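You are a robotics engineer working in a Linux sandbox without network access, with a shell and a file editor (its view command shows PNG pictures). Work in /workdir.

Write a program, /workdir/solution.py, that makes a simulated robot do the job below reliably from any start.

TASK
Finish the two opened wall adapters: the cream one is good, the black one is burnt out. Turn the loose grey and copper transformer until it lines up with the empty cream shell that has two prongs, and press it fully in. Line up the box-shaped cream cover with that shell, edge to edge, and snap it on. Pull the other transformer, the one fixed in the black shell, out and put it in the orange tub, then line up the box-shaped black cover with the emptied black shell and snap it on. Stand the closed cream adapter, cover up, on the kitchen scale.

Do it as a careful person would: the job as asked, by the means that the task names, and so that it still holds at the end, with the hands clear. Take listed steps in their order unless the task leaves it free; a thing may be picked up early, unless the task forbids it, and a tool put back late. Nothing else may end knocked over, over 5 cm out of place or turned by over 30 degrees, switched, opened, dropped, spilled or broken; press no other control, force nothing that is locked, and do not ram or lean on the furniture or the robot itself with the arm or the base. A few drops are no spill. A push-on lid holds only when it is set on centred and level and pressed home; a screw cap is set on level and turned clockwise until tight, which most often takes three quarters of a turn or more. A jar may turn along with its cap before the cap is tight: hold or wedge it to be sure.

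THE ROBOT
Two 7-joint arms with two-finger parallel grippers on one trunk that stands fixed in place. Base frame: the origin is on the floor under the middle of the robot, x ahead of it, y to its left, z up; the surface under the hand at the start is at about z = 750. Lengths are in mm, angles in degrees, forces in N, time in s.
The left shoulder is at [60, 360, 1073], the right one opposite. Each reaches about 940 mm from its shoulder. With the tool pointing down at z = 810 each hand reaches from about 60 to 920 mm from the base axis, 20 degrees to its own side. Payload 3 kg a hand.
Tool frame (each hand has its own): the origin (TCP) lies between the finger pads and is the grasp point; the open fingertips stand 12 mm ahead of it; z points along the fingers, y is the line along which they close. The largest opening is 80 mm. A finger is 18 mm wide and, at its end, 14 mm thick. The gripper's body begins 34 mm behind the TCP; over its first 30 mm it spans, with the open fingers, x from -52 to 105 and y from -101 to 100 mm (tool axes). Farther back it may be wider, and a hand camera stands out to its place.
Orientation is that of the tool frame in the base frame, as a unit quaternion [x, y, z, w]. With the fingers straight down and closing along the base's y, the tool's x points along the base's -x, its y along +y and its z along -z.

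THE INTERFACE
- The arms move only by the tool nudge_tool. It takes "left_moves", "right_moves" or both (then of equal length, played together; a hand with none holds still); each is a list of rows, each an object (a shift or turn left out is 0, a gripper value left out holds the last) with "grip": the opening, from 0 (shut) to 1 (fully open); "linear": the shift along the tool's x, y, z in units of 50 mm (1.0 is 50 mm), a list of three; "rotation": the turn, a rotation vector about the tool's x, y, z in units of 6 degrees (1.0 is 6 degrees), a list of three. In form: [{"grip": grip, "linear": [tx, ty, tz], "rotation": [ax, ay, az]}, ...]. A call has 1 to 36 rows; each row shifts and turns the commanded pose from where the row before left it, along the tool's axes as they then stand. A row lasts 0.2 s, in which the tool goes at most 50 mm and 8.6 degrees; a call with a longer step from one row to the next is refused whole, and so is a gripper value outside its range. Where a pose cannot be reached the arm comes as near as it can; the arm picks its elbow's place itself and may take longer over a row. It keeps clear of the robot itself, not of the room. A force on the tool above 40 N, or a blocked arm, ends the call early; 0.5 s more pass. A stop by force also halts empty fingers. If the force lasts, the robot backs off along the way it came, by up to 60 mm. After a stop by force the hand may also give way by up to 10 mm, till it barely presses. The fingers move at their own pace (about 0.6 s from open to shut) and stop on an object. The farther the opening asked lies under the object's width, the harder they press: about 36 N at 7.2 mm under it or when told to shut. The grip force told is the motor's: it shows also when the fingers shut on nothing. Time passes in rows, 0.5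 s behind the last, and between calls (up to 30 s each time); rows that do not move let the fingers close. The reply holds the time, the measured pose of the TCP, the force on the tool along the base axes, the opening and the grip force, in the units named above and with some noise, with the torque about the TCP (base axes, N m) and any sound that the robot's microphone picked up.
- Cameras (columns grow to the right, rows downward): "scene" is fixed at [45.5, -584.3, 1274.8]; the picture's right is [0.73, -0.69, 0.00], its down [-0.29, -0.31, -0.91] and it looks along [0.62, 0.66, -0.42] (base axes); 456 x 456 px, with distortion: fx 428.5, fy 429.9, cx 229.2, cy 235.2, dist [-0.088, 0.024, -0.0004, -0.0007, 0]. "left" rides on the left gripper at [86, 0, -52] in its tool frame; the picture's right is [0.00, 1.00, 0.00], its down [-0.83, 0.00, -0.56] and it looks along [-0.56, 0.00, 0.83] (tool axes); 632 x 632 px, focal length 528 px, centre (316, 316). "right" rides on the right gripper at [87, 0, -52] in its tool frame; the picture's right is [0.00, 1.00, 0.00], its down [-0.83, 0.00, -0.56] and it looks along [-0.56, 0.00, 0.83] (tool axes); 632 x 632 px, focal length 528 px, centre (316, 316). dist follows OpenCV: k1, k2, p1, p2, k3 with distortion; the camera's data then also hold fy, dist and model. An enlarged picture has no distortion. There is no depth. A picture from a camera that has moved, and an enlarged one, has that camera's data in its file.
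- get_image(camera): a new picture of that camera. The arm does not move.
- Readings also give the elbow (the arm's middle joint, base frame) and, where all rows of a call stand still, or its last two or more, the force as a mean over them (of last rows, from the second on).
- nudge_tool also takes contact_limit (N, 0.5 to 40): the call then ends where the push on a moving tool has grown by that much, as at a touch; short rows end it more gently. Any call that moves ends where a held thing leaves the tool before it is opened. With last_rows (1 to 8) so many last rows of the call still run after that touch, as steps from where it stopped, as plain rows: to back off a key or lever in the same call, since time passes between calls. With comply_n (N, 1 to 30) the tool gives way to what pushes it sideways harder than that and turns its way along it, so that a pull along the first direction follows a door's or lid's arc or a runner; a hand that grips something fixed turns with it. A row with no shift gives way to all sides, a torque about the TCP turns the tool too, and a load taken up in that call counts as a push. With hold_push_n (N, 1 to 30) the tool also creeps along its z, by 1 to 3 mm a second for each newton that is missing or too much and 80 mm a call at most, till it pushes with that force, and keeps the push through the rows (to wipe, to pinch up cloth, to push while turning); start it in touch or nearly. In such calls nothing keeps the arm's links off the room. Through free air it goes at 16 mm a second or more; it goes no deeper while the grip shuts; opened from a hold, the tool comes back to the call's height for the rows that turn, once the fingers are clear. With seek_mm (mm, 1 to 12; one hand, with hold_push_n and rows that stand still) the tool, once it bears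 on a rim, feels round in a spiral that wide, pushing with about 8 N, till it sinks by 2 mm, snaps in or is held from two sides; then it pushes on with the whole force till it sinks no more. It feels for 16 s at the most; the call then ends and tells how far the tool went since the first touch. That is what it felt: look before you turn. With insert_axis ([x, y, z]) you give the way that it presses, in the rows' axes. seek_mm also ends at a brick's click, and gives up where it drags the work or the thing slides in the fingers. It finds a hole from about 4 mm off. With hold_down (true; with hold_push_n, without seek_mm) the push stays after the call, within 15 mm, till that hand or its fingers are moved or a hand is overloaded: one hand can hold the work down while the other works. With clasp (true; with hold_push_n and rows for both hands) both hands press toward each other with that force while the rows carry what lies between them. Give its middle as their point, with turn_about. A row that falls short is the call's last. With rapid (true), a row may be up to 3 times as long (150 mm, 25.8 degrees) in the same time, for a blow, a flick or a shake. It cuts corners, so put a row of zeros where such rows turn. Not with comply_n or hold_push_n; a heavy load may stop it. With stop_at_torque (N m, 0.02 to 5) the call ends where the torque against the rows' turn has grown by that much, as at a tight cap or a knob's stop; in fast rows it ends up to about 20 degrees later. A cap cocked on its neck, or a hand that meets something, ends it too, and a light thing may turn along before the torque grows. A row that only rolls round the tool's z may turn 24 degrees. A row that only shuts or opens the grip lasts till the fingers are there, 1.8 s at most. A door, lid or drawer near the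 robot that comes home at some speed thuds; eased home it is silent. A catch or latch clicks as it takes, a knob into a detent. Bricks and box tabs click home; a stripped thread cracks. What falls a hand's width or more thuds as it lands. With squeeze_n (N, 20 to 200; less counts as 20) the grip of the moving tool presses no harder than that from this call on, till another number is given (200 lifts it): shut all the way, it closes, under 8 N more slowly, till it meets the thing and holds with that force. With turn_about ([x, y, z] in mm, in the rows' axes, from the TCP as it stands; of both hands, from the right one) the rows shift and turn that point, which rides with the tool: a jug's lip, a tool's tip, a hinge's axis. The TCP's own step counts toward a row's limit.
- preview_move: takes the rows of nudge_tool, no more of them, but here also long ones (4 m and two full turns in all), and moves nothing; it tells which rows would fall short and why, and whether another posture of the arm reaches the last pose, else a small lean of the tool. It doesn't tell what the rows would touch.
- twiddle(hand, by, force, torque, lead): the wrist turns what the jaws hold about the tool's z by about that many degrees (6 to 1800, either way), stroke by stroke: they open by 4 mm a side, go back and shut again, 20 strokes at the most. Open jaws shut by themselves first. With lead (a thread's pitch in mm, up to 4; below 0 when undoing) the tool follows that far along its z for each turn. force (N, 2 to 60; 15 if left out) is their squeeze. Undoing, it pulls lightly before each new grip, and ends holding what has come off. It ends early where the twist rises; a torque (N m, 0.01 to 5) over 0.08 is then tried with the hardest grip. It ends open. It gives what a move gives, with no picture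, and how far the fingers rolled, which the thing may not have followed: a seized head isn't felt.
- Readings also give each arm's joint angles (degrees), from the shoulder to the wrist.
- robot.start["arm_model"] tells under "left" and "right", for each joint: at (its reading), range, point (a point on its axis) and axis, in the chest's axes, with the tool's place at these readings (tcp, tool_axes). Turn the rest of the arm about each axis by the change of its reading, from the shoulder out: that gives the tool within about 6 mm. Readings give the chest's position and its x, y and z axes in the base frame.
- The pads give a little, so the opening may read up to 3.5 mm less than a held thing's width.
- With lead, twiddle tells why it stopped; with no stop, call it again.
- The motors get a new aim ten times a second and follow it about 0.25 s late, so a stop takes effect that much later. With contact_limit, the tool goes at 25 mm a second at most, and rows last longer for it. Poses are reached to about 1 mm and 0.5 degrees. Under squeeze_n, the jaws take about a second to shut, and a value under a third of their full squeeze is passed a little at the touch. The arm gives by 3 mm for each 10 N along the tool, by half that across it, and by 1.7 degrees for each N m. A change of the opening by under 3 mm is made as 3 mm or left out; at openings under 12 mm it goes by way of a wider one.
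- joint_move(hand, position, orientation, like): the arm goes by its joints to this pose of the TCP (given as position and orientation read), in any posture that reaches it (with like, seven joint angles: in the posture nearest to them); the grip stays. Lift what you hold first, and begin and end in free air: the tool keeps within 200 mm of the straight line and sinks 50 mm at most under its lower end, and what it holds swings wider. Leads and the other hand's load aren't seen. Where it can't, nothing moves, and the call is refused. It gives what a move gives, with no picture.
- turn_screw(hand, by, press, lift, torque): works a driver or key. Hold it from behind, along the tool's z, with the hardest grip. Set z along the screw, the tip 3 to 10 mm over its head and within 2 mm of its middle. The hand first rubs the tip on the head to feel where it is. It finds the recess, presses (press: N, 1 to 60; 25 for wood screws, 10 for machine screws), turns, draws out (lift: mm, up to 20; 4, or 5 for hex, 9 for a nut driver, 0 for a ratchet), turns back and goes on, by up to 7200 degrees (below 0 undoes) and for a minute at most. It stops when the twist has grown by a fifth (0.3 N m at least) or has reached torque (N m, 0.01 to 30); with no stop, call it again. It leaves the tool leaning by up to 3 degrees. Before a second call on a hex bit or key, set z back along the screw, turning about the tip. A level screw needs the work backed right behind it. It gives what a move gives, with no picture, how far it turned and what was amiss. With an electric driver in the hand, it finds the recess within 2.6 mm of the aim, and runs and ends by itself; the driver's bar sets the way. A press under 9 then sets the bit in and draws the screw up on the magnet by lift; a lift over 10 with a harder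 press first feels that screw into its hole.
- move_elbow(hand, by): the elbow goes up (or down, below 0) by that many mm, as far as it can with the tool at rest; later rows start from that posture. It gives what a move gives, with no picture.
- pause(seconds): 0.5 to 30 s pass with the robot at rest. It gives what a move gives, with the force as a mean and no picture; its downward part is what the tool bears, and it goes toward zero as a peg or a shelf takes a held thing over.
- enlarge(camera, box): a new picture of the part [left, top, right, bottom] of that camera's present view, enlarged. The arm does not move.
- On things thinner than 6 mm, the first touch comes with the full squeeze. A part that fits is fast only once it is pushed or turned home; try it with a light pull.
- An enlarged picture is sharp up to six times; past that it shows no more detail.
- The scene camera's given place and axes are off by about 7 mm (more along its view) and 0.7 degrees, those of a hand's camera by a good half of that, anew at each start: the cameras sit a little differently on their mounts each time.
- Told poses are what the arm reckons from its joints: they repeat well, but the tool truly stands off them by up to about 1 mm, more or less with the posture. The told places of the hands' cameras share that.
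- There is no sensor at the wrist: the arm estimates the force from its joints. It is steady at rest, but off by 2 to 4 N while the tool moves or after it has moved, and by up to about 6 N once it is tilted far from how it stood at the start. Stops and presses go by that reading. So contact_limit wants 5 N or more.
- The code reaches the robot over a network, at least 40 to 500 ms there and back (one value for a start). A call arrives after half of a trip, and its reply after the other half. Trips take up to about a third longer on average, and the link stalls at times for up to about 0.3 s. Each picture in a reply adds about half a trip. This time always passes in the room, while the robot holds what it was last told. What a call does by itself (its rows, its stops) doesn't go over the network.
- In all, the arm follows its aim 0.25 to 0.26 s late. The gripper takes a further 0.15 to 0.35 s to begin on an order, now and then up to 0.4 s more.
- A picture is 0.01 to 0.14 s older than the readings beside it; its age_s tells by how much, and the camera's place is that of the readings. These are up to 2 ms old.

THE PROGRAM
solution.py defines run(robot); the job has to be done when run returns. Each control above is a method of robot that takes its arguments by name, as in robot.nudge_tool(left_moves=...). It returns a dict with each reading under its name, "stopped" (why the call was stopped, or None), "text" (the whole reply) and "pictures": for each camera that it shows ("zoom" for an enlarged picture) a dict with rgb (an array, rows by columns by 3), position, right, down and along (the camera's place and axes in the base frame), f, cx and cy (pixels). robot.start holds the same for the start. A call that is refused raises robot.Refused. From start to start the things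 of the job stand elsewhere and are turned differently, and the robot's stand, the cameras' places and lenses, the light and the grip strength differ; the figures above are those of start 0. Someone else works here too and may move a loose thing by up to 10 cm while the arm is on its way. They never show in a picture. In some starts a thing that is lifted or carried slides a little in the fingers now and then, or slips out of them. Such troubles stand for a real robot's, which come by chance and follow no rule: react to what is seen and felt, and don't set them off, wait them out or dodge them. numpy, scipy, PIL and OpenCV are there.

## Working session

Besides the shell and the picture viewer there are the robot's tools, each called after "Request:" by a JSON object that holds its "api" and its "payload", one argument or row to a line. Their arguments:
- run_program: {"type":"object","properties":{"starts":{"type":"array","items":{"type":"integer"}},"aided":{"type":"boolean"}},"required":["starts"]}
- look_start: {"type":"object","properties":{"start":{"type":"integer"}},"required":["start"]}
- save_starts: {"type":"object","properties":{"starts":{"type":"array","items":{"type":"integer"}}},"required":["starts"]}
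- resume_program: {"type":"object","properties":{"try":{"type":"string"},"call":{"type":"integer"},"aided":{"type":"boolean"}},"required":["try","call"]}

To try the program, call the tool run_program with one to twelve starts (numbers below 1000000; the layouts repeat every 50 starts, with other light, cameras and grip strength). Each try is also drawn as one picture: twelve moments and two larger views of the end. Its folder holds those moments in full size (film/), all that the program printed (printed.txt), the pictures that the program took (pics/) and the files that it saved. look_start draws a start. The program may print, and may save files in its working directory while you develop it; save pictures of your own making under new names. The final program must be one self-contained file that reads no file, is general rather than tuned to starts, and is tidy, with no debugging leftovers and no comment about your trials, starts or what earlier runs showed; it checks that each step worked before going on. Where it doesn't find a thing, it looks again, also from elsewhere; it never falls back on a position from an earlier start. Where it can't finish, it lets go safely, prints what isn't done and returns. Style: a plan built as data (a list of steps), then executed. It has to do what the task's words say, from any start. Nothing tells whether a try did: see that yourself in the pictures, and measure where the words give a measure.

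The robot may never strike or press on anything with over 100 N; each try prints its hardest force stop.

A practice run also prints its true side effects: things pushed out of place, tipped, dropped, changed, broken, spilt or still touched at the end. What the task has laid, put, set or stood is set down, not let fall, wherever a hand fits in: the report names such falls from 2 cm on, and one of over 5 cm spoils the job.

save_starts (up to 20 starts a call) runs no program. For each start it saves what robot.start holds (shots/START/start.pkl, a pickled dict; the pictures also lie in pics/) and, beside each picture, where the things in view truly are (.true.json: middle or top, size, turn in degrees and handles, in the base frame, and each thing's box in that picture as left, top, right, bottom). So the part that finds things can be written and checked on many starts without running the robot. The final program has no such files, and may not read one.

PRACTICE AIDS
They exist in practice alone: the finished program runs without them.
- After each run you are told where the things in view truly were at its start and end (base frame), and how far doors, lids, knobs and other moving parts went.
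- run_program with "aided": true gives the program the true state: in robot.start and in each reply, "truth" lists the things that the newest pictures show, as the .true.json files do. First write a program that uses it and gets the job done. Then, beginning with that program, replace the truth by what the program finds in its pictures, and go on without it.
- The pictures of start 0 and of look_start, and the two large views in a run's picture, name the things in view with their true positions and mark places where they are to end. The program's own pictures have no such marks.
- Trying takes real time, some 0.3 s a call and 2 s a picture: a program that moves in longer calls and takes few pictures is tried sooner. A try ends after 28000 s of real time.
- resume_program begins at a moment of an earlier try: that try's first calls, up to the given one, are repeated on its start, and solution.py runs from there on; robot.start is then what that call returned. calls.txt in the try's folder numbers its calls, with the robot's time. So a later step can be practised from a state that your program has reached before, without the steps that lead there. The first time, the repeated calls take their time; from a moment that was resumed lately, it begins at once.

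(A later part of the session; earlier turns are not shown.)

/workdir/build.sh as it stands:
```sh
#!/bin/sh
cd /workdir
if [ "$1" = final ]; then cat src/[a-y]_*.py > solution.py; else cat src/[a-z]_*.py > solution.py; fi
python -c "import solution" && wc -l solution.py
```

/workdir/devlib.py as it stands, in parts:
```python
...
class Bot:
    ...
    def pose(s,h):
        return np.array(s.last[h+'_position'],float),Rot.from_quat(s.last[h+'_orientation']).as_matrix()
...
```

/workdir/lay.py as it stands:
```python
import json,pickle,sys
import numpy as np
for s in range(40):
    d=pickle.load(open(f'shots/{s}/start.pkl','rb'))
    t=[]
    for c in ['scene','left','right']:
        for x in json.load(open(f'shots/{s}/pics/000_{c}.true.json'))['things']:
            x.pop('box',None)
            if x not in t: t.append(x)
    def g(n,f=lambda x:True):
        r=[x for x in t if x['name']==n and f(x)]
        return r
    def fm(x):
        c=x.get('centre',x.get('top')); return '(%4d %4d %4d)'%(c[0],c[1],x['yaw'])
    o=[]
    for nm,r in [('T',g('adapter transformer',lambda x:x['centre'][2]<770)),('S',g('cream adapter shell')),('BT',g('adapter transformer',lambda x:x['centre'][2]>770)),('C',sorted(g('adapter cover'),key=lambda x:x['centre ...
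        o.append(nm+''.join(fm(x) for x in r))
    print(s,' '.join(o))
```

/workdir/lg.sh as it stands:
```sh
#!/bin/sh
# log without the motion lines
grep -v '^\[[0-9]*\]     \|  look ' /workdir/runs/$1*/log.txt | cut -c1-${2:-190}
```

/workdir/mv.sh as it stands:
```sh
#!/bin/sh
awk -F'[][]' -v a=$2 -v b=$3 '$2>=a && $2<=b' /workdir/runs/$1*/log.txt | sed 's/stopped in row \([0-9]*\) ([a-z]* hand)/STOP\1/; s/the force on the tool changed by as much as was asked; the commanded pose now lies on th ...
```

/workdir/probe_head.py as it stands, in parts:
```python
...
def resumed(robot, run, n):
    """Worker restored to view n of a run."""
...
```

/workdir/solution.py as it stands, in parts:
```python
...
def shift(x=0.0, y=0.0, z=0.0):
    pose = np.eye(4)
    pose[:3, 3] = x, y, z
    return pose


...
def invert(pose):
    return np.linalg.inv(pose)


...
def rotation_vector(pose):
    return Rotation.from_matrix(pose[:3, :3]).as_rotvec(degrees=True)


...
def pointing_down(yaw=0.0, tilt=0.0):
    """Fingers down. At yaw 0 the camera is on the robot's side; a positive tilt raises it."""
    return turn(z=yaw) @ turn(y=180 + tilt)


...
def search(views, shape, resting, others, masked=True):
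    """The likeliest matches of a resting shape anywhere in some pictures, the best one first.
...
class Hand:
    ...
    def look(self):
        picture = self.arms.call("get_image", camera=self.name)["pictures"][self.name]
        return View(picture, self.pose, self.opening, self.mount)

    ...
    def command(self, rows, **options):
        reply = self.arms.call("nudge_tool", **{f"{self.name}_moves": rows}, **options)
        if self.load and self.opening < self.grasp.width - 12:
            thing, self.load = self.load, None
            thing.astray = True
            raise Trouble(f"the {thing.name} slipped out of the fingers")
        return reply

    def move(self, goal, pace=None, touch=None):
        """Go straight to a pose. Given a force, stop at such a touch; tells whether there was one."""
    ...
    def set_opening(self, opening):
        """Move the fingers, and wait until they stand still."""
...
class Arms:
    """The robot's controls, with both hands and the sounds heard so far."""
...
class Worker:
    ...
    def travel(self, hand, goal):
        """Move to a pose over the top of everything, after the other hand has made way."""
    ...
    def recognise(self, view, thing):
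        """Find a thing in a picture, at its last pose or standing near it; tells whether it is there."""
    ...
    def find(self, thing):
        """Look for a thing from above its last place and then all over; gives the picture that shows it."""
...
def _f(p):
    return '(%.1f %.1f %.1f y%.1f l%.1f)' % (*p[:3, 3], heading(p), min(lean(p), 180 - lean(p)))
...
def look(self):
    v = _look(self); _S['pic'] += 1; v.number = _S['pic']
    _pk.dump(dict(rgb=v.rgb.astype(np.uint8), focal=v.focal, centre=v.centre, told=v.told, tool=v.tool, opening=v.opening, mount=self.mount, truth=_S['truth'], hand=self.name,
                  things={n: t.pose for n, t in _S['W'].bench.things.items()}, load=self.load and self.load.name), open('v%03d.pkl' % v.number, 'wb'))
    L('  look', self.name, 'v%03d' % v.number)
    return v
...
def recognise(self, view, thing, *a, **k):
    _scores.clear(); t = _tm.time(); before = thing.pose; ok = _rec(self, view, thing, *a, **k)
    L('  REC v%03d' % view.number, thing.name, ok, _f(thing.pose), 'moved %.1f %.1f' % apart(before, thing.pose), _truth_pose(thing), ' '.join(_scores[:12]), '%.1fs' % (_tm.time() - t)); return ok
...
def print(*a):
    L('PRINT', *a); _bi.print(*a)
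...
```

```bash
cd /workdir; ./mv.sh 027_start33 1 330 130 | sed 's/the force on the tool passed its limit at//' | awk '{print}' | sed -n '70,100p;140,175p;215,240p'
```

```text
[69]     r 1  (498.9 -361.0 828.9 y151.0 l0.3) F [-0.2, -1.0, -0.6] w 0.0 j7 -141.1 
[70]     r 1  (498.9 -360.6 811.1 y151.0 l0.5) F [-0.4, -1.8, -0.1] w 0.0 j7 -138.6 
[71]     r 8 6 (499.0 -360.6 803.5 y150.5 l0.5) F [0.5, -0.9, 1.1] w 0.0 j7 -136.0 ['STOP7: the force on the tool passed its limit
[72]     r 1 30 (497.2 -360.5 804.5 y150.5 l0.2) F [-3.8, -1.2, -2.6] w 0.0 j7 -136.8 ['STOP1: the force on the tool passed its li
[73]     r 1 30 (498.4 -360.4 803.5 y150.6 l0.2) F [0.5, -1.1, 0.4] w 0.0 j7 -136.2 ['STOP1: the force on the tool passed its limi
[74]     r 1 30 (498.5 -360.8 806.2 y150.6 l0.3) F [1.5, -1.0, 1.1] w 0.0 j7 -136.6 ['STOP1: the force on the tool passed its limi
[75]     r 1 30 (497.9 -360.4 803.5 y150.5 l0.1) F [0.8, -0.7, -0.2] w 0.0 j7 -136.4 ['STOP1: the force on the tool passed its lim
[76]     r 4  (497.7 -360.3 803.8 y150.5 l0.1) F [-0.4, -1.1, -0.2] w 0.0 j7 -136.4 ['STOP1: the force on the tool passed its limi
[77]     r 3  (497.9 -360.2 807.3 y150.5 l0.3) F [2.6, -2.1, 2.3] w 0.0 j7 -136.8 ['STOP1: the force on the tool passed its limit 
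[78]     r 3  (496.6 -359.8 804.9 y150.5 l0.3) F [-2.3, -0.7, -1.7] w 0.0 j7 -136.9 ['STOP1: the force on the tool passed its limi
[79]     r 3  (498.8 -360.6 831.7 y150.5 l0.5) F [0.6, -1.1, -0.6] w 0.0 j7 -140.3 
[80]     r 1  (498.7 -360.6 831.8 y150.5 l0.5) F [0.5, -1.0, -0.4] w 0.0 j7 -140.3 
[81]     r 1  (499.0 -360.4 811.3 y151.0 l0.1) F [0.7, -0.5, -0.5] w 0.0 j7 -137.9 
[82]     r 8 6 (499.0 -361.5 803.6 y151.0 l0.2) F [0.2, -1.3, 0.3] w 0.0 j7 -136.7 ["STOP6: touch"]
[83]     r 1 30 (499.0 -361.4 803.5 y151.0 l0.1) F [-1.7, -1.4, 8.5] w 0.0 j7 -136.7 
[84]     r 1 30 (499.0 -361.4 803.4 y151.0 l0.3) F [-1.4, -2.2, 13.2] w 0.0 j7 -136.5 
[85]     r 1 30 (499.0 -361.4 803.4 y151.0 l0.4) F [-3.2, 0.2, 21.6] w 0.0 j7 -136.5 
[86]     r 1 30 (499.0 -361.4 803.4 y151.0 l0.4) F [-1.1, -0.6, 23.1] w 0.0 j7 -136.4 
[87]     r 4  (496.6 -361.9 824.2 y151.0 l0.1) F [-0.1, -1.1, -1.2] w 0.0 j7 -140.1 
[88]     r 1  (496.7 -361.8 824.2 y151.0 l0.1) F [-0.1, -1.2, -1.1] w 0.0 j7 -140.1 
[89]     r 1  (498.6 -360.4 812.1 y151.0 l0.2) F [-1.0, 0.1, -0.6] w 0.0 j7 -137.8 
[90]     r 9 6 (498.7 -360.8 803.7 y150.5 l0.1) F [0.1, -0.9, -0.5] w 0.0 j7 -136.1 ['STOP6: the force on the tool passed its limi
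[91]     r 1 30 (499.8 -360.9 803.7 y150.5 l0.1) F [0.0, -1.1, -0.3] w 0.0 j7 -136.1 ['STOP1: the force on the tool passed its lim
[92]     r 1 30 (499.9 -360.9 803.5 y150.5 l0.1) F [-0.6, -2.1, 2.0] w 0.0 j7 -136.1 ['STOP1: the force on the tool passed its lim
[93]     r 1 30 (500.5 -361.2 803.4 y150.5 l0.2) F [0.6, -1.1, 0.9] w 0.0 j7 -136.1 ['STOP1: the force on the tool passed its limi
[94]     r 1 30 (499.9 -360.5 803.5 y150.5 l0.2) F [-3.3, 0.9, 11.7] w 0.0 j7 -136.3 ['STOP1: the force on the tool passed its lim
[95]     r 4  (499.9 -361.4 832.9 y150.5 l0.0) F [0.0, -2.2, -1.6] w 0.0 j7 -140.9 
[96]     r 1  (500.1 -361.1 832.9 y150.5 l0.1) F [0.3, -2.5, -1.2] w 0.0 j7 -140.8 
[97]     r 1  (498.3 -360.1 812.3 y151.0 l0.2) F [0.8, -1.3, -0.2] w 0.0 j7 -137.6 
[98]     r 9 6 (498.8 -360.6 803.4 y151.0 l0.0) F [-2.0, -1.6, 1.9] w 0.0 j7 -136.4 ["STOP7: touch"]
[99]     r 1 30 (499.0 -360.7 803.6 y151.0 l0.2) F [0.2, -1.8, -0.6] w 0.0 j7 -136.3 ['STOP1: the force on the tool passed its lim
[138]     r 1  (498.4 -361.1 828.4 y150.8 l0.1) F [1.2, -1.1, -1.3] w 0.0 j7 -139.8 
[139]     r 1  (498.0 -360.6 828.6 y150.8 l0.1) F [0.9, -1.8, -1.9] w 13.9 j7 -139.8 
[140]     r 1  (499.2 -360.9 811.6 y150.8 l0.2) F [-0.1, -1.5, -0.2] w 13.9 j7 -136.8 
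[141]     r 9 6 (499.6 -360.7 801.5 y150.8 l0.2) F [0.7, -2.0, 0.9] w 13.9 j7 -135.2 ["STOP8: touch"]
[142]     r 1 30 (499.7 -360.7 801.0 y150.8 l0.3) F [-1.6, -1.8, 7.0] w 13.9 j7 -135.1 
[143]     r 1 30 (499.8 -360.7 800.8 y150.8 l0.5) F [-3.7, -1.8, 13.9] w 13.5 j7 -135.0 
[144]     r 1 30 (499.8 -360.8 800.6 y150.9 l0.8) F [-3.5, -0.4, 20.4] w 13.9 j7 -134.9 
[145]     r 1 30 (499.7 -360.8 800.5 y150.8 l1.0) F [-0.1, -2.0, 22.2] w 13.9 j7 -134.6 
[146]     r 4  (497.2 -360.3 821.1 y150.8 l0.1) F [0.9, -1.1, -1.2] w 13.9 j7 -138.3 
[147]     r 1  (497.3 -360.0 821.0 y150.8 l0.1) F [1.0, -1.1, -1.1] w 13.9 j7 -138.3 
[148]     r 1  (499.1 -361.3 811.1 y150.8 l0.1) F [0.7, -1.3, 0.0] w 13.9 j7 -136.7 
[149]     r 8 6 (498.6 -360.9 801.5 y150.8 l0.3) F [0.6, -1.3, 1.5] w 13.9 j7 -135.0 ["STOP8: touch"]
[150]     r 1 30 (498.6 -360.8 801.1 y150.8 l0.3) F [-1.4, -1.4, 8.2] w 13.9 j7 -134.9 
[151]     r 1 30 (498.7 -360.7 801.0 y150.8 l0.4) F [-3.4, -1.4, 14.6] w 13.9 j7 -134.8 
[152]     r 1 30 (498.6 -360.8 800.7 y150.9 l0.7) F [-1.8, -0.1, 18.6] w 13.9 j7 -134.7 
[153]     r 1 30 (498.7 -360.9 800.6 y151.4 l1.1) F [-1.9, -0.6, 22.6] w 13.9 j7 -134.5 
[154]     r 4  (496.2 -360.6 820.8 y151.3 l0.2) F [0.5, -1.8, -1.1] w 13.9 j7 -138.3 
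[155]     r 1  (496.3 -361.3 820.7 y151.4 l0.1) F [0.0, -0.8, -0.8] w 13.9 j7 -138.4 
[156]     r 1  (498.7 -360.3 811.9 y150.8 l0.1) F [0.4, -0.4, -0.7] w 13.9 j7 -136.1 
[157]     r 9 6 (499.0 -360.0 801.3 y150.8 l0.2) F [0.7, -1.3, 2.3] w 13.9 j7 -134.4 ["STOP9: touch"]
[158]     r 1 30 (498.9 -360.1 800.8 y150.9 l0.3) F [0.0, 0.5, 6.3] w 14.2 j7 -134.5 
[159]     r 1 30 (498.9 -360.0 800.8 y151.0 l0.5) F [-3.2, -1.3, 14.6] w 13.9 j7 -134.3 
[160]     r 1 30 (498.8 -360.2 800.6 y151.0 l0.7) F [-2.4, -0.3, 19.4] w 13.9 j7 -134.2 
[161]     r 1 30 (498.9 -360.2 800.5 y151.0 l0.9) F [-3.5, -0.1, 22.2] w 13.9 j7 -134.1 
[162]     r 4  (498.3 -360.3 822.0 y150.9 l0.2) F [0.8, -2.3, -0.5] w 13.9 j7 -137.8 
[163]     r 1  (498.2 -360.2 821.9 y150.9 l0.1) F [0.6, -2.2, -0.6] w 13.9 j7 -137.8 
[164]     r 1  (498.3 -360.8 811.3 y150.9 l0.1) F [0.8, -1.7, -0.5] w 13.9 j7 -136.1 
[165]     r 8 6 (498.5 -360.5 801.5 y150.6 l0.1) F [0.7, -1.1, 0.7] w 13.9 j7 -134.4 ["STOP8: touch"]
[166]     r 1 30 (498.5 -360.4 801.0 y150.6 l0.1) F [-1.2, -0.8, 6.0] w 13.9 j7 -134.3 
[167]     r 1 30 (498.5 -360.0 800.8 y150.6 l0.2) F [-3.3, -0.8, 12.5] w 13.5 j7 -134.2 
[168]     r 1 30 (498.4 -360.2 800.6 y150.7 l0.5) F [-3.4, 0.4, 19.8] w 13.9 j7 -134.1 
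[169]     r 1 30 (498.4 -360.2 800.5 y150.7 l0.8) F [-2.9, -0.1, 24.5] w 13.9 j7 -133.9 
[170]     r 4  (495.9 -360.4 820.4 y150.6 l0.2) F [0.1, -0.9, -1.2] w 13.9 j7 -137.6 
[171]     r 1  (496.0 -360.3 820.3 y150.6 l0.2) F [-0.1, -0.9, -1.0] w 13.9 j7 -137.6 
[172]     r 1  (499.5 -360.1 811.8 y150.6 l0.2) F [0.0, -0.3, -1.3] w 13.9 j7 -136.0 
[173]     r 9 6 (499.5 -360.9 801.2 y150.9 l0.1) F [0.1, -1.1, 0.9] w 13.9 j7 -134.3 ["STOP8: touch"]
[212]     r 1  (498.7 -361.2 833.9 y60.8 l3.6) F [-0.3, -0.4, -1.3] w 0.0 j7 -50.0 
[213]     r 1  (499.3 -360.8 812.1 y60.8 l4.1) F [-1.1, -1.2, -0.8] w 0.0 j7 -46.8 
[214]     r 9 6 (498.4 -360.2 804.8 y60.8 l4.2) F [-0.3, -1.3, -0.5] w 0.0 j7 -46.0 ["STOP7: touch"]
[215]     r 1 30 (498.3 -360.1 804.6 y60.8 l4.2) F [0.1, -1.2, -1.0] w 0.0 j7 -45.9 ['STOP1: the force on the tool passed its limi
[216]     r 1 30 (499.1 -360.4 804.2 y60.8 l4.2) F [-0.3, -1.5, -0.5] w 0.0 j7 -45.9 ['STOP1: the force on the tool passed its lim
[217]     r 1 30 (498.9 -360.3 803.9 y60.8 l4.1) F [-2.8, -4.1, 9.5] w 0.0 j7 -45.7 
[218]     r 1 30 (499.0 -360.4 803.7 y60.8 l3.8) F [-3.8, -1.5, 17.0] w 0.0 j7 -45.5 
[219]     r 4  (497.2 -361.0 826.2 y60.8 l4.3) F [-0.3, -1.9, -1.3] w 0.0 j7 -48.3 
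[220]     r 1  (497.5 -360.5 826.0 y60.8 l4.3) F [-0.5, -1.8, -1.2] w 0.0 j7 -48.3 
[221]     r 1  (499.4 -360.7 812.0 y60.8 l4.3) F [-0.9, -1.9, -0.6] w 0.0 j7 -46.8 
[222]     r 9 6 (498.8 -361.3 804.3 y60.8 l3.7) F [0.5, -1.6, -0.5] w 0.0 j7 -46.8 ['STOP6: the force on the tool passed its limit
[223]     r 1 30 (499.0 -361.4 804.1 y60.7 l3.7) F [-3.5, -2.3, 8.6] w 0.0 j7 -46.7 
[224]     r 1 30 (498.9 -361.3 804.0 y60.7 l3.5) F [-3.1, -3.5, 12.4] w 0.0 j7 -46.4 
[225]     r 1 30 (499.0 -361.4 803.9 y60.7 l3.3) F [-4.6, -1.8, 19.3] w 0.0 j7 -46.3 
[226]     r 1 30 (498.9 -360.8 803.4 y60.7 l3.3) F [-1.6, -3.0, 22.7] w 0.0 j7 -46.0 
[227]     r 4  (497.0 -360.9 823.6 y60.8 l3.7) F [-0.9, -1.4, 0.0] w 0.0 j7 -48.8 
[228]     r 1  (496.8 -360.9 823.4 y60.8 l3.7) F [-1.1, -1.5, -0.2] w 0.0 j7 -48.8 
[229]     r 1  (498.7 -361.6 811.2 y60.8 l3.7) F [-0.4, -2.1, -0.5] w 0.0 j7 -47.6 
[230]     r 8 6 (499.1 -360.6 805.9 y60.8 l4.1) F [0.6, -0.8, -0.5] w 0.0 j7 -46.0 ["STOP6: touch"]
[231]     r 1 30 (499.2 -360.6 804.1 y60.8 l4.1) F [-1.8, -1.2, 7.1] w 0.0 j7 -45.8 
[232]     r 1 30 (499.3 -360.6 804.0 y60.8 l4.0) F [-3.8, -1.7, 12.9] w 0.0 j7 -45.7 
[233]     r 1 30 (499.1 -360.5 803.8 y60.8 l3.9) F [-2.1, -4.2, 19.0] w 0.0 j7 -45.3 
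[234]     r 1 30 (499.2 -360.5 803.7 y60.8 l3.8) F [-2.8, -1.9, 24.4] w 0.0 j7 -45.2 
[235]     r 4  (497.6 -361.0 823.6 y60.8 l4.2) F [-0.6, -1.9, 0.2] w 0.0 j7 -48.0 
[236]     r 1  (497.6 -360.9 823.7 y60.8 l4.2) F [-0.2, -1.6, 0.3] w 0.0 j7 -48.0 
[237]     r 1  (498.6 -360.1 811.3 y60.8 l4.2) F [-0.6, -1.4, 0.7] w 0.0 j7 -46.6 
```

```bash
cd /workdir; cat > p2.py <<'E'
def _run(robot):
    w, hand = resumed(robot, '026_start33', 27)
    a = w.bench.things['open cream adapter']
    import re
    for name, yaw, op in (('y0 o14', 0, 14), ('y0 o7', 0, 7), ('y0 o22', 0, 22), ('y90 o7', -90, 7), ('y90 o12', -90, 12), ('y90 o25', -90, 25), ('y0 o3', 0, 3.5)):
        spikes = []; zs = []; ts = []
        w.find(a)
        for k in range(6):
            top = a.pose @ shift(z=3 + 38 + 12.5) @ pointing_down(yaw, 0)
            try:
                w.travel(hand, shift(z=25) @ top) if k == 0 else None
                hand.set_opening(op)
                hand.move(shift(z=4) @ top)
                u = hand.force
                call0 = w.arms.call; last = {}
                def spy(c, **kw):
                    r = call0(c, **kw); m = re.search(r'limit at (\d+)', r['text']); last.update(r)
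                    if m: spikes.append((k, int(m.group(1))))
                    return r
                w.arms.call = spy
                hand.move(shift(z=-14) @ top, pace=2, touch=6)
                spot = hand.pose[:2, 3]; z0 = hand.pose[2, 3]; t0 = np.array(last['right_wrist_torque'])
                for force in (9, 17, 26):
                    felt = hand.force - u
                    hand.move(shift(*spot - hand.pose[:2, 3] + felt[:2] / 4, max((felt[2] - force) / 2.8, -4)) @ hand.pose, touch=30)
                zs.append((round(z0, 1), round(hand.pose[2, 3], 1))); ts.append(((np.array(last['right_wrist_torque']) - t0) @ a.pose[:3, :3]).round(2).tolist())
                hand.move(shift(z=30) @ hand.pose, pace=10)
                w.arms.call = call0
            except Trouble as t: print(t)
        print(name, hand.opening, spikes, np.mean(zs, 0).round(1), np.mean(ts, 0).round(2), _f(a.pose))
E
./build.sh; cat probe_head.py p2.py >> solution.py
```

```text
1703 solution.py
```

Request:
{"api": "resume_program", "payload": {
  "try": "026_start33",
  "call": 83,
  "aided": true
}}

```text
start 33: the program ran to its end; ended at 546 s after 328 calls; force stops 65, the hardest at 61 N; side effects: none; picture: runs/028_start33/film.png
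truly, at the start (base frame, mm): adapter transformer middle [479.0, -17.0, 769.0], turned 60.0 degrees; cream adapter shell top [499.0, -361.0, 753.0], turned 151.0 degrees; wall adapter middle [503.0, -371.0, 761.0], turned 151.0 degrees; adapter transformer middle [608.0, 23.0, 772.0], turned -90.0 degrees; copper tub middle [614.0, 322.0, 782.0], turned -177.0 degrees; wall adapter middle [607.0, 28.0, 761.0], turned -90.0 degrees; kitchen scale pan top [838.0, 50.0, 768.0], turned -90.0 degrees; adapter cover middle [600.0, 170.0, 765.0], turned -90.0 degrees; adapter cover middle [620.0, -370.0, 765.0], turned -90.0 degrees; small copper coil middle [645.0, 283.0, 760.0], turned -179.0 degrees; kitchen scale tare button middle [734.0, -5.0, 769.0], slid to -0.0 (shut 0.0, open 2.0); kitchen scale middle [820.0, 50.0, 759.0], turned -90.0 degrees
truly, at the end (base frame, mm): adapter transformer middle [531.0, -374.0, 772.0], turned 152.0 degrees; cream adapter shell top [532.0, -366.0, 753.0], turned 152.0 degrees; wall adapter middle [536.0, -376.0, 761.0], turned 152.0 degrees; adapter transformer middle [608.0, 23.0, 772.0], turned -90.0 degrees; copper tub middle [614.0, 322.0, 782.0], turned -177.0 degrees; wall adapter middle [607.0, 28.0, 761.0], turned -90.0 degrees; kitchen scale pan top [838.0, 50.0, 768.0], turned -90.0 degrees; adapter cover middle [621.0, -370.0, 765.0], turned -90.0 degrees; bundled power cord middle [768.0, -153.0, 763.0], turned -90.0 degrees; gold cable connector middle [873.0, -372.0, 756.0], turned -167.0 degrees; kitchen scale tare button middle [734.0, -5.0, 769.0], slid to -0.0 (shut 0.0, open 2.0); small copper coil middle [645.0, 283.0, 760.0], turned -179.0 degrees; power lead middle [864.0, -101.0, 767.0]
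truly, parts that move: kitchen scale tare button slides from 0 (shut) to 2 (open) mm: -0 at the start, -0 to -0 on the way, -0 at the end
y0 o14 13.9 [(1, 40), (3, 40), (4, 40), (5, 40), (5, 40)] [803.6 803.5] [ 0.17 -0.15 -0.04] (498.6 -361.0 750.0 y151.0 l0.0)
y0 o7 6.9 [(0, 56), (0, 40), (0, 54), (0, 40), (2, 44), (2, 40), (5, 49), (5, 45), (5, 47), (5, 40)] [803.6 803.8] [ 0.07 -0.08 -0.02] (501.0 -361.1 750.0 y151.2 l0.0)
y0 o22 22.1 [(0, 40), (1, 57), (1, 40), (1, 48), (3, 40), (3, 40), (4, 40), (5, 47)] [804.  803.4] [-0.   -0.13 -0.03] (507.9 -364.3 750.0 y151.8 l0.0)
y90 o7 6.9 [(0, 44), (0, 40), (1, 46), (1, 40), (1, 42), (1, 40), (1, 40), (1, 40), (2, 48), (3, 61), (3, 47), (4, 40), (4, 40), (4, 54), (5, 40), (5, 40), (5, 42)] [803.7 803.5] [ 0.12 -0.1   0.02] (513.7 -365.5 750.0 y151.7 l0.0)
y90 o12 11.6 [(0, 40), (0, 40), (0, 47), (1, 40), (2, 40), (2, 40), (3, 49), (3, 40), (3, 40), (3, 40), (5, 40), (5, 40)] [803.8 803.4] [ 0.06 -0.04 -0.01] (521.4 -367.1 750.0 y151.5 l0.0)
y90 o25 25.1 [(0, 40), (0, 40), (0, 40), (2, 40), (2, 40), (4, 40)] [802.7 802.3] [ 0.01 -0.11  0.  ] (527.9 -366.9 750.0 y151.5 l0.0)
y0 o3 2.6 [(0, 40), (0, 40), (0, 40), (1, 40), (1, 40), (1, 40), (3, 41)] [803.9 803.5] [ 0.25 -0.29  0.03] (527.9 -365.9 750.0 y151.6 l0.0)
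calls 328 pics 7 robot s 545.5 real s 368
```

```bash
cd /workdir; cat > p2.py <<'E'
def _run(robot):
    w, hand = resumed(robot, '026_start33', 27)
    a = w.bench.things['open cream adapter']
    import re, collections
    res = collections.defaultdict(list); phase = ['']
    call0 = w.arms.call
    def spy(c, **kw):
        r = call0(c, **kw); m = re.search(r'limit at (\d+)', r['text'])
        if c == 'nudge_tool' and phase[0]: res[phase[0]].append(int(m.group(1)) if m else 0)
        return r
    w.arms.call = spy
    for k in range(36):
        name, yaw = [('slow', -90), ('fast', -90), ('slow45', -45)][k % 3]
        top = a.pose @ shift(z=3 + 38 + 12.5) @ pointing_down(yaw, 0)
        phase[0] = ''
        w.travel(hand, shift(z=60) @ top)
        if k % 3 == 0: w.recognise(hand.look(), a)
        top = a.pose @ shift(z=3 + 38 + 12.5) @ pointing_down(yaw, 0)
        if k == 0: hand.set_opening(0)
        hand.move(shift(z=4) @ top)
        u = hand.force
        phase[0] = 'touch%d' % yaw
        hand.move(shift(z=-14) @ top, pace=2, touch=6)
        spot = hand.pose[:2, 3]
        for i in range(6):
            felt = hand.force - u
            if felt[2] > 19: break
            phase[0] = 'load%d' % yaw
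            hand.move(shift(*spot - hand.pose[:2, 3] + felt[:2] / 4, max((felt[2] - 24) / 2.8, -5)) @ hand.pose, touch=30)
        phase[0] = name
        rows = [{'linear': [0, 0, -0.99]}] if name == 'fast' else [{'linear': [0, 0, -0.2]}] * 4
        hand.command(rows)
        phase[0] = ''
        hand.move(shift(z=40) @ top)
    for k, v in res.items(): print(k, len(v), [x for x in v if x])
E
./build.sh; cat probe_head.py p2.py >> solution.py
```

```text
1703 solution.py
```

Request:
{"api": "resume_program", "payload": {
  "try": "026_start33",
  "call": 83,
  "aided": true
}}

```text
start 33: the program ran to its end; ended at 505 s after 299 calls; force stops 49, the hardest at 65 N; side effects: none; picture: runs/029_start33/film.png
truly, at the start (base frame, mm): adapter transformer middle [479.0, -17.0, 769.0], turned 60.0 degrees; cream adapter shell top [499.0, -361.0, 753.0], turned 151.0 degrees; wall adapter middle [503.0, -371.0, 761.0], turned 151.0 degrees; adapter transformer middle [608.0, 23.0, 772.0], turned -90.0 degrees; copper tub middle [614.0, 322.0, 782.0], turned -177.0 degrees; wall adapter middle [607.0, 28.0, 761.0], turned -90.0 degrees; kitchen scale pan top [838.0, 50.0, 768.0], turned -90.0 degrees; adapter cover middle [600.0, 170.0, 765.0], turned -90.0 degrees; adapter cover middle [620.0, -370.0, 765.0], turned -90.0 degrees; small copper coil middle [645.0, 283.0, 760.0], turned -179.0 degrees; kitchen scale tare button middle [734.0, -5.0, 769.0], slid to -0.0 (shut 0.0, open 2.0); kitchen scale middle [820.0, 50.0, 759.0], turned -90.0 degrees
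truly, at the end (base frame, mm): adapter transformer middle [527.0, -369.0, 772.0], turned 152.0 degrees; cream adapter shell top [528.0, -361.0, 753.0], turned 152.0 degrees; wall adapter middle [532.0, -370.0, 761.0], turned 152.0 degrees; adapter transformer middle [608.0, 23.0, 772.0], turned -90.0 degrees; copper tub middle [614.0, 322.0, 782.0], turned -177.0 degrees; wall adapter middle [607.0, 28.0, 761.0], turned -90.0 degrees; kitchen scale pan top [838.0, 50.0, 768.0], turned -90.0 degrees; adapter cover middle [620.0, -370.0, 765.0], turned -90.0 degrees; bundled power cord middle [768.0, -153.0, 763.0], turned -90.0 degrees; gold cable connector middle [873.0, -372.0, 756.0], turned -167.0 degrees; kitchen scale tare button middle [734.0, -5.0, 769.0], slid to -0.0 (shut 0.0, open 2.0); small copper coil middle [645.0, 283.0, 760.0], turned -179.0 degrees; power lead middle [864.0, -101.0, 767.0]
truly, parts that move: kitchen scale tare button slides from 0 (shut) to 2 (open) mm: -0 at the start, -0 to -0 on the way, -0 at the end
touch-90 24 [48, 49, 44, 44, 40, 41, 40]
load-90 75 [42, 40, 40, 40, 43, 40, 47, 64, 58, 55, 52, 40, 41, 40, 45, 40, 40, 40, 40, 40, 40, 44, 46, 40, 49, 40, 40, 40, 40, 40, 40]
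slow 12 []
fast 12 []
touch-45 12 [58, 45, 40]
load-45 30 [40, 40, 40, 46, 40, 40]
slow45 12 [65, 40]
calls 299 pics 12 robot s 504.9 real s 316
```

```bash
cd /workdir; ./lg.sh 026_start16 250 | head -20; ./mv.sh 026_start16 46 60 330; echo; ./lg.sh 026_start9 200 | grep -n "out of reach"; grep -h "out of reach\|robot's body\|meet" runs/02[3-6]*/log.txt | grep -v PRINT | cut -c1-260 | sort | uniq | head -30
```

```text
[0] STEP find the things t 0 cpu 1
[18]   IDENT {'tub': '(626.6 307.5 750.0 y-88.1 l0.0)', 'scale': '(617.3 97.3 750.0 y-90.2 l0.0)', 'open black adapter': '(396.4 67.4 750.0 y-89.9 l0.0)', 'loose transformer': '(250.2 -218.2 750.0 y-79.7 l0.0)', 'cream cover': '(422.7 -315.6 750.0 y-
[18]   IDENT {'black cover': '(396.2 217.1 750.0 y-90.1 l0.0)'} 8.1s
[18] STEP check the left camera t 26.2 cpu 30
[20]   REC v009 black cover True (396.4 218.6 750.0 y-90.3 l0.0) moved 1.6 0.2 ERR(1.4 -3.6 0.0 y-0.3) tilt0 0.83/1.0 0.71/1.0 0.1s
[32]   CAL 6 [3.6 1.7 1. ] [-0.32 -0.15 -0.19] (400.9 219.8 750.0 y-90.1 l0.0) misfit 0.26
[32] STEP check the right camera t 79.9 cpu 31
[35]   REC v016 cream cover True (421.0 -317.9 750.0 y-89.9 l0.0) moved 2.9 0.0 ERR(-2.1 1.0 0.0 y0.1) tilt0 0.88/1.0 0.75/1.0 0.1s
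[47]   CAL 6 [ 1.4 -2.4 -6.6] [ 0.01 -0.37  0.11] (419.5 -319.8 750.0 y-90.1 l0.0) misfit 0.24
[47] STEP map the bench t 111.5 cpu 31
[47] STEP press the loose transformer into the cream shell t 111.5 cpu 33
[48] PRINT Trouble (press the loose transformer into the cream shell): the right hand did not get where it was sent (out of reach).
[51]   REC v023 loose transformer True (245.1 -216.7 750.0 y-80.2 l0.0) moved 0.5 0.2 ERR(-0.7 -0.5 0.0 y-0.2) tilt0 0.86/0.9 0.70/0.9 0.1s
[53] PRINT Trouble (press the loose transformer into the cream shell): the right hand did not get where it was sent (out of reach).
[55] PRINT Trouble (press the loose transformer into the cream shell): the right hand did not get where it was sent (out of reach).
[56] PRINT Trouble (press the loose transformer into the cream shell): the right hand did not get where it was sent (out of reach).
[57] PRINT Trouble (press the loose transformer into the cream shell): the right hand did not get where it was sent (out of reach).
[58] PRINT Trouble (press the loose transformer into the cream shell): the right hand did not get where it was sent (out of reach).
[59] PRINT Trouble (press the loose transformer into the cream shell): the right hand did not get where it was sent (out of reach).
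[60] PRINT Trouble (let go): the right hand did not get where it was sent (out of reach).
[46]     r 9  (411.6 -316.2 909.3 y176.6 l20.1) F [-0.2, 1.1, -0.2] w 79.9 j7 -130.6 
[47]   look right v022
[47]   CAL 6 [ 1.4 -2.4 -6.6] [ 0.01 -0.37  0.11] (419.5 -319.8 750.0 y-90.1 l0.0) misfit 0.24
[47] STEP map the bench t 111.5 cpu 31
[47] STEP press the loose transformer into the cream shell t 111.5 cpu 33
[48]     r 23  (292.6 -246.2 870.4 y56.9 l5.7) F [0.8, -0.7, 1.2] w 79.9 j7 7.8 ["right hand out of reach, approached as far as the arm can: row 17 (row 17: the arm would meet the robot's body; short by 4.0 mm and 4.0 degrees)"]
[48] PRINT Trouble (press the loose transformer into the cream shell): the right hand did not get where it was sent (out of reach).
[49]     r 7  (261.2 -213.9 851.4 y10.2 l15.0) F [1.9, -0.6, 0.9] w 79.9 j7 44.5 
[50]     r 1  (261.2 -213.9 851.3 y10.2 l15.0) F [1.8, -0.7, 0.9] w 58.0 j7 44.5 
[51]   look right v023
[51]   REC v023 loose transformer True (245.1 -216.7 750.0 y-80.2 l0.0) moved 0.5 0.2 ERR(-0.7 -0.5 0.0 y-0.2) tilt0 0.86/0.9 0.70/0.9 0.1s
[52]     r 1  (254.7 -215.6 823.2 y9.6 l15.1) F [-0.8, -1.1, 1.0] w 58.0 j7 41.7 
[53]     r 1 8 (249.0 -215.9 806.3 y9.8 l15.0) F [1.2, -0.3, 1.8] w 58.0 j7 42.8 ["right hand out of reach, approached as far as the arm can: row 1 (row 1: the arm would meet the robot's body; short by 18.0 mm and 0.0 degrees)"]
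[53] PRINT Trouble (press the loose transformer into the cream shell): the right hand did not get where it was sent (out of reach).
[54]     r 1  (249.4 -216.0 819.8 y9.8 l14.9) F [1.5, -2.3, 1.2] w 58.0 j7 46.4 
[55]     r 10  (258.0 -232.8 833.5 y9.3 l13.9) F [0.4, -1.5, 0.3] w 58.0 j7 49.5 ["right hand out of reach, approached as far as the arm can: row 1 (row 1: the arm would meet the robot's body; short by 15.0 mm and 1.0 degrees)"]
[55] PRINT Trouble (press the loose transformer into the cream shell): the right hand did not get where it was sent (out of reach).
[56]     r 9  (258.1 -231.6 833.3 y9.3 l13.9) F [0.6, -1.5, 0.6] w 58.0 j7 49.4 ["right hand out of reach, approached as far as the arm can: row 1 (row 1: the arm would meet the robot's body; short by 40.0 mm and 2.0 degrees)"]
[56] PRINT Trouble (press the loose transformer into the cream shell): the right hand did not get where it was sent (out of reach).
[57]     r 9  (258.1 -231.6 833.3 y9.3 l13.9) F [0.6, -1.5, 0.7] w 58.0 j7 49.4 ["right hand out of reach, approached as far as the arm can: row 1 (row 1: the arm would meet the robot's body; short by 40.0 mm and 2.0 degrees)"]
[57] PRINT Trouble (press the loose transformer into the cream shell): the right hand did not get where it was sent (out of reach).
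[58]     r 9  (258.1 -231.6 833.3 y9.3 l13.9) F [0.6, -1.5, 0.6] w 58.0 j7 49.4 ["right hand out of reach, approached as far as the arm can: row 1 (row 1: the arm would meet the robot's body; short by 40.0 mm and 2.0 degrees)"]
[58] PRINT Trouble (press the loose transformer into the cream shell): the right hand did not get where it was sent (out of reach).
[59]     r 9  (258.1 -231.6 833.3 y9.3 l13.9) F [0.5, -1.5, 0.6] w 58.0 j7 49.4 ["right hand out of reach, approached as far as the arm can: row 1 (row 1: the arm would meet the robot's body; short by 40.0 mm and 2.0 degrees)"]
[59] PRINT Trouble (press the loose transformer into the cream shell): the right hand did not get where it was sent (out of reach).
[60]     r 9  (258.1 -231.6 833.3 y9.3 l13.9) F [0.6, -1.4, 0.6] w 58.0 j7 49.4 ["right hand out of reach, approached as far as the arm can: row 1 (row 1: the arm would meet the robot's body; short by 40.0 mm and 2.0 degrees)"]
[60] PRINT Trouble (let go): the right hand did not get where it was sent (out of reach).
[60] PRINT Not done: press the loose transformer into the cream shell; snap the cream cover on; pull the transformer out of the black shell; put that transformer in the orange tub; snap the black cover on; stand the black adapter as it stood; stand the cream adapter on the scale; take the hands away.

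62:[309] PRINT Trouble (stand the cream adapter on the scale): the left hand did not get where it was sent (out of reach).
[309]     l 22  (811.1 52.5 917.8 y-61.2 l2.0) F [-0.4, 1.1, 0.0] w 79.9 j7 -32.6 ['left hand out of reach, approached as far as the arm can: row 7 (row 7: the arm is stretched; short by 5.0 mm and 4.0 degrees)']
[372]     r 1  (434.9 -244.0 815.8 y-0.5 l29.8) F [-2.2, 0.2, -0.8] w 72.8 j7 33.7 ['right hand out of reach, approached as far as the arm can: row 1 (row 1: joint 6 at its end (1 is at the shoulder); short by 13.0 mm and 0.0 degrees)']
[48]     r 23  (292.6 -246.2 870.4 y56.9 l5.7) F [0.8, -0.7, 1.2] w 79.9 j7 7.8 ["right hand out of reach, approached as far as the arm can: row 17 (row 17: the arm would meet the robot's body; short by 4.0 mm and 4.0 degrees)"]
[53]     r 1 8 (249.0 -215.9 806.3 y9.8 l15.0) F [1.2, -0.3, 1.8] w 58.0 j7 42.8 ["right hand out of reach, approached as far as the arm can: row 1 (row 1: the arm would meet the robot's body; short by 18.0 mm and 0.0 degrees)"]
[55]     r 10  (258.0 -232.8 833.5 y9.3 l13.9) F [0.4, -1.5, 0.3] w 58.0 j7 49.5 ["right hand out of reach, approached as far as the arm can: row 1 (row 1: the arm would meet the robot's body; short by 15.0 mm and 1.0 degrees)"]
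[56]     r 9  (258.1 -231.6 833.3 y9.3 l13.9) F [0.6, -1.5, 0.6] w 58.0 j7 49.4 ["right hand out of reach, approached as far as the arm can: row 1 (row 1: the arm would meet the robot's body; short by 40.0 mm and 2.0 degrees)"]
[57]     r 9  (258.1 -231.6 833.3 y9.3 l13.9) F [0.6, -1.5, 0.7] w 58.0 j7 49.4 ["right hand out of reach, approached as far as the arm can: row 1 (row 1: the arm would meet the robot's body; short by 40.0 mm and 2.0 degrees)"]
[58]     r 9  (258.1 -231.6 833.3 y9.3 l13.9) F [0.6, -1.5, 0.6] w 58.0 j7 49.4 ["right hand out of reach, approached as far as the arm can: row 1 (row 1: the arm would meet the robot's body; short by 40.0 mm and 2.0 degrees)"]
[59]     r 9  (258.1 -231.6 833.3 y9.3 l13.9) F [0.5, -1.5, 0.6] w 58.0 j7 49.4 ["right hand out of reach, approached as far as the arm can: row 1 (row 1: the arm would meet the robot's body; short by 40.0 mm and 2.0 degrees)"]
[60]     r 9  (258.1 -231.6 833.3 y9.3 l13.9) F [0.6, -1.4, 0.6] w 58.0 j7 49.4 ["right hand out of reach, approached as far as the arm can: row 1 (row 1: the arm would meet the robot's body; short by 40.0 mm and 2.0 degrees)"]
```

```bash
cd /workdir; python lay.py; cat t16.py
```

```text
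0 T( 555 -201  115) S( 477  -69  -89) BT( 608   23  -90) C( 620 -370  -90)( 600  170  -90) tub( 830  260  -88) sc( 838   50  -90)
1 T( 461 -262    6) S( 660 -116   17) BT( 608   73  -90) C( 620 -320  -90)( 600  220  -90) tub( 830  310  -88) sc( 838  100  -90)
2 T( 494   26   61) S( 723 -378 -178) BT( 608   23  -90) C( 620 -370  -90)( 600  170  -90) tub( 830  260  -88) sc( 838   50  -90)
3 T( 438 -120 -154) S( 692 -280    3) BT( 558   73  -90) C( 570 -320  -90)( 550  220  -90) tub( 780  310  -88) sc( 788  100  -90)
4 T( 567 -129 -101) S( 429 -200  -97) BT( 558   73  -90) C( 570 -320  -90)( 550  220  -90) tub( 728  298  -94) sc( 788  100  -90)
5 T( 737 -241 -165) S( 524 -165   55) BT( 608  123  -90) C( 620 -270  -90)( 600  270  -90) tub( 830  360  -88) sc( 838  150  -90)
6 T( 791 -183  112) S( 482 -150   18) BT( 608  123  -90) C( 620 -270  -90)( 600  270  -90) tub( 831  333   90) sc( 838  150  -90)
7 T( 666 -282  -22) S( 441  -75   89) BT( 558   73  -90) C( 570 -320  -90)( 550  220  -90) tub( 780  310  -88) sc( 788  100  -90)
8 T( 467  -93   66) S( 639 -335  180) BT( 458   23  -90) C( 470 -370  -90)( 450  170  -90) tub( 680  260  -88) sc( 688   50  -90)
9 T( 445  -20  157) S( 750 -390 -100) BT( 608   23  -90) C( 620 -370  -90)( 600  170  -90) tub( 830  260  -88) sc( 838   50  -90)
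10 T( 570  -69 -112) S( 380  -40  -55) BT( 508   73  -90) C( 520 -320  -90)( 500  220  -90) tub( 730  310  -88) sc( 738  100  -90)
11 T( 468  -84 -136) S( 631 -226  -55) BT( 608   23  -90) C( 620 -370  -90)( 600  170  -90) tub( 830  260  -88) sc( 838   50  -90)
12 T( 578 -234  -31) S( 537 -491  172) BT( 558   23  -90) C( 570 -370  -90)( 550  170  -90) tub( 780  260  -88) sc( 788   50  -90)
13 T( 470 -178   90) S( 712 -256   38) BT( 558  123  -90) C( 570 -270  -90)( 550  270  -90) tub( 780  360  -88) sc( 788  150  -90)
14 T( 451    6 -154) S( 567  -21  174) BT( 558  123  -90) C( 570 -270  -90)( 550  270  -90) tub( 780  360  -88) sc( 788  150  -90)
15 T( 642 -276 -119) S( 480 -350  174) BT( 608   23  -90) C( 620 -370  -90)( 600  170  -90) tub( 830  260  -88) sc( 838   50  -90)
16 T( 253 -213  -80) S( 312  -77   11) BT( 408   73  -90) C( 420 -320  -90)( 400  220  -90) tub( 630  310  -88) sc( 638  100  -90)
17 T( 667  -64   -4) S( 478 -113   50) BT( 608   23  -90) C( 620 -370  -90)( 600  170  -90) tub( 830  260  -88) sc( 838   50  -90)
18 T( 592  -17  -98) S( 531 -373  148) BT( 608  123  -90) C( 620 -270  -90)( 600  270  -90) tub( 830  360  -88) sc( 838  150  -90)
19 T( 429   65  -74) S( 696 -342  -40) BT( 558   73  -90) C( 570 -320  -90)( 550  220  -90) tub( 780  310  -88) sc( 788  100  -90)
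20 T( 480 -311   56) S( 720 -268 -159) BT( 608   73  -90) C( 620 -320  -90)( 600  220  -90) tub( 830  310  -88) sc( 838  100  -90)
21 T( 580  -91   40) S( 451 -233   18) BT( 558   73  -90) C( 570 -320  -90)( 550  220  -90) tub( 780  310  -88) sc( 788  100  -90)
22 T( 556 -231   71) S( 421 -163  139) BT( 558   73  -90) C( 570 -320  -90)( 550  220  -90) tub( 780  310  -88) sc( 788  100  -90)
23 T( 628 -238  -47) S( 485 -307  143) BT( 608   73  -90) C( 620 -320  -90)( 600  220  -90) tub( 830  310  -88) sc( 838  100  -90)
24 T( 681  -50   86) S( 513 -129   82) BT( 608   73  -90) C( 620 -320  -90)( 600  220  -90) tub( 830  310  -88) sc( 838  100  -90)
25 T( 726 -228   38) S( 469 -187  120) BT( 608  123  -90) C( 620 -270  -90)( 600  270  -90) tub( 830  360  -88) sc( 838  150  -90)
26 T( 360  -49    3) S( 466 -210   22) BT( 408   73  -90) C( 420 -320  -90)( 400  220  -90) tub( 854  410 -179) sc( 638  100  -90)
27 T( 507 -228  145) S( 516  -59  168) BT( 608  123  -90) C( 620 -270  -90)( 600  270  -90) tub( 830  360  -88) sc( 838  150  -90)
28 T( 675  -53   14) S( 595 -377 -169) BT( 608  123  -90) C( 620 -270  -90)( 600  270  -90) tub( 830  360  -88) sc( 838  150  -90)
29 T( 583  -23  115) S( 437 -100 -144) BT( 558  123  -90) C( 570 -270  -90)( 550  270  -90) tub( 780  360  -88) sc( 788  150  -90)
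30 T( 453  -54 -115) S( 577 -184 -174) BT( 608   73  -90) C( 620 -320  -90)( 600  220  -90) tub( 830  310  -88) sc( 838  100  -90)
31 T( 546  -77 -124) S( 473 -269  138) BT( 608   73  -90) C( 620 -320  -90)( 600  220  -90) tub( 830  310  -88) sc( 838  100  -90)
32 T( 628 -147   -3) S( 695 -397    6) BT( 558   23  -90) C( 570 -370  -90)( 550  170  -90) tub( 740  241  -97) sc( 788   50  -90)
33 T( 479  -17   60) S( 499 -361  151) BT( 608   23  -90) C( 620 -370  -90)( 600  170  -90) tub( 614  322 -177) sc( 838   50  -90)
34 T( 589 -215   44) S( 411  -90  -33) BT( 458  123  -90) C( 470 -270  -90)( 450  270  -90) tub( 680  360  -88) sc( 688  150  -90)
35 T( 551  -96  -99) S( 500 -254   85) BT( 608   73  -90) C( 620 -320  -90)( 600  220  -90) tub( 830  310  -88) sc( 838  100  -90)
36 T( 591 -222 -130) S( 689 -263  -94) BT( 558   73  -90) C( 570 -320  -90)( 550  220  -90) tub( 780  310  -88) sc( 788  100  -90)
37 T( 561  -75 -157) S( 457 -218  -89) BT( 608   73  -90) C( 620 -320  -90)( 600  220  -90) tub( 830  310  -88) sc( 838  100  -90)
38 T( 427  -37   96) S( 547  -54    8) BT( 558   73  -90) C( 570 -320  -90)( 550  220  -90) tub( 780  310  -88) sc( 788  100  -90)
39 T( 492 -149 -168) S( 371 -223   13) BT( 458  123  -90) C( 470 -270  -90)( 450  270  -90) tub( 612  338   93) sc( 688  150  -90)
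# strain of all poses that were really reached
from vt import *
import re
s0=pickle.load(open('shots/0/start.pkl','rb'))
class R: start=s0
A=Arms(R())
for f in sorted(glob.glob('runs/02[35]*/v*.pkl')):
    d=pickle.load(open(f,'rb')); h=getattr(A,d['hand'])
    if h.strain(d['tool'])==np.inf: print(f[5:],d['hand'],d['tool'][:3,3].round(),round(h.roll(d['tool'])),round(180-lean(d['tool'])))
```

```bash
cd /workdir; cat > p3.py <<'E'
def _run(robot):
    import re
    A = Arms(robot); h = A.right; out = []
    A.left.move(A.left.rest)
    def row(a, b):
        s = invert(a) @ b
        return {"linear": (s[:3, 3] / 50).tolist(), "rotation": (rotation_vector(s) / 6).tolist()}
    first = True
    for yaw in (0, 50, 100, 150, -50):
        h.move(shift(480, -200, 900) @ pointing_down(yaw))
        for z in (790, 860, 1050):
            for tilt in (-25, 0, 30):
                for b in (10, -20, -45, -70):
                    d = np.array([np.cos(np.radians(b)), np.sin(np.radians(b))])
                    poses = [h.pose] + [shift(*d * r, z) @ pointing_down(yaw, tilt) for r in np.arange(460, 90, -15)]
                    r = robot.preview_move(right_moves=[row(a, c) for a, c in zip(poses, poses[1:])])
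                    if first: print(r['text'][:900]); first = False
                    out.append((yaw, z, tilt, b, r['text']))
    pickle.dump(out, open('prev.pkl', 'wb'))
E
./build.sh; cat probe_head.py p3.py >> solution.py
```

```text
1703 solution.py
```

Request:
{"api": "run_program", "payload": {
  "starts": [16],
  "aided": true
}}

```text
start 16: the program ran to its end; ended at 87 s after 186 calls; force stops 0; side effects: none; picture: runs/030_start16/film.png
truly, at the start (base frame, mm): adapter transformer middle [253.0, -213.0, 769.0], turned -80.0 degrees; cream adapter shell top [312.0, -77.0, 753.0], turned 11.0 degrees; wall adapter middle [303.0, -72.0, 761.0], turned 11.0 degrees; adapter transformer middle [408.0, 73.0, 772.0], turned -90.0 degrees; copper tub middle [630.0, 310.0, 782.0], turned -88.0 degrees; wall adapter middle [407.0, 78.0, 761.0], turned -90.0 degrees; kitchen scale pan top [638.0, 100.0, 768.0], turned -90.0 degrees; bundled power cord middle [568.0, -102.0, 763.0], turned -90.0 degrees; adapter cover middle [420.0, -320.0, 765.0], turned -90.0 degrees; small copper coil middle [670.0, 340.0, 760.0], turned -90.0 degrees; gold cable connector middle [673.0, -322.0, 756.0], turned -167.0 degrees; antenna cable end middle [710.0, -305.0, 761.0]; cord strain relief middle [719.0, -47.0, 818.0], turned -81.0 degrees; kitchen scale middle [620.0, 100.0, 759.0], turned -90.0 degrees; adapter cover middle [400.0, 220.0, 765.0], turned -90.0 degrees; antenna lead middle [757.0, -296.0, 774.0]
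truly, at the end (base frame, mm): adapter transformer middle [253.0, -213.0, 769.0], turned -80.0 degrees; cream adapter shell top [312.0, -77.0, 753.0], turned 11.0 degrees; wall adapter middle [303.0, -72.0, 761.0], turned 11.0 degrees; adapter transformer middle [408.0, 73.0, 772.0], turned -90.0 degrees; copper tub middle [630.0, 310.0, 782.0], turned -88.0 degrees; wall adapter middle [407.0, 78.0, 761.0], turned -90.0 degrees; kitchen scale pan top [638.0, 100.0, 768.0], turned -90.0 degrees; bundled power cord middle [568.0, -102.0, 763.0], turned -90.0 degrees; adapter cover middle [420.0, -320.0, 765.0], turned -90.0 degrees; gold cable connector middle [673.0, -322.0, 756.0], turned -167.0 degrees; power lead middle [664.0, -51.0, 767.0]; kitchen scale tare button middle [534.0, 45.0, 769.0], slid to -0.0 (shut 0.0, open 2.0); antenna cable end middle [710.0, -305.0, 761.0]; cord strain relief middle [719.0, -47.0, 818.0], turned -81.0 degrees; coiled antenna cable middle [757.0, -270.0, 762.0], turned -90.0 degrees; antenna lead middle [757.0, -296.0, 774.0]
truly, parts that move: kitchen scale tare button slides from 0 (shut) to 2 (open) mm: -0 at the start, -0 to -0 on the way, -0 at the end
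every row is in reach
calls 6 pics 0 robot s 73.1 real s 94
```

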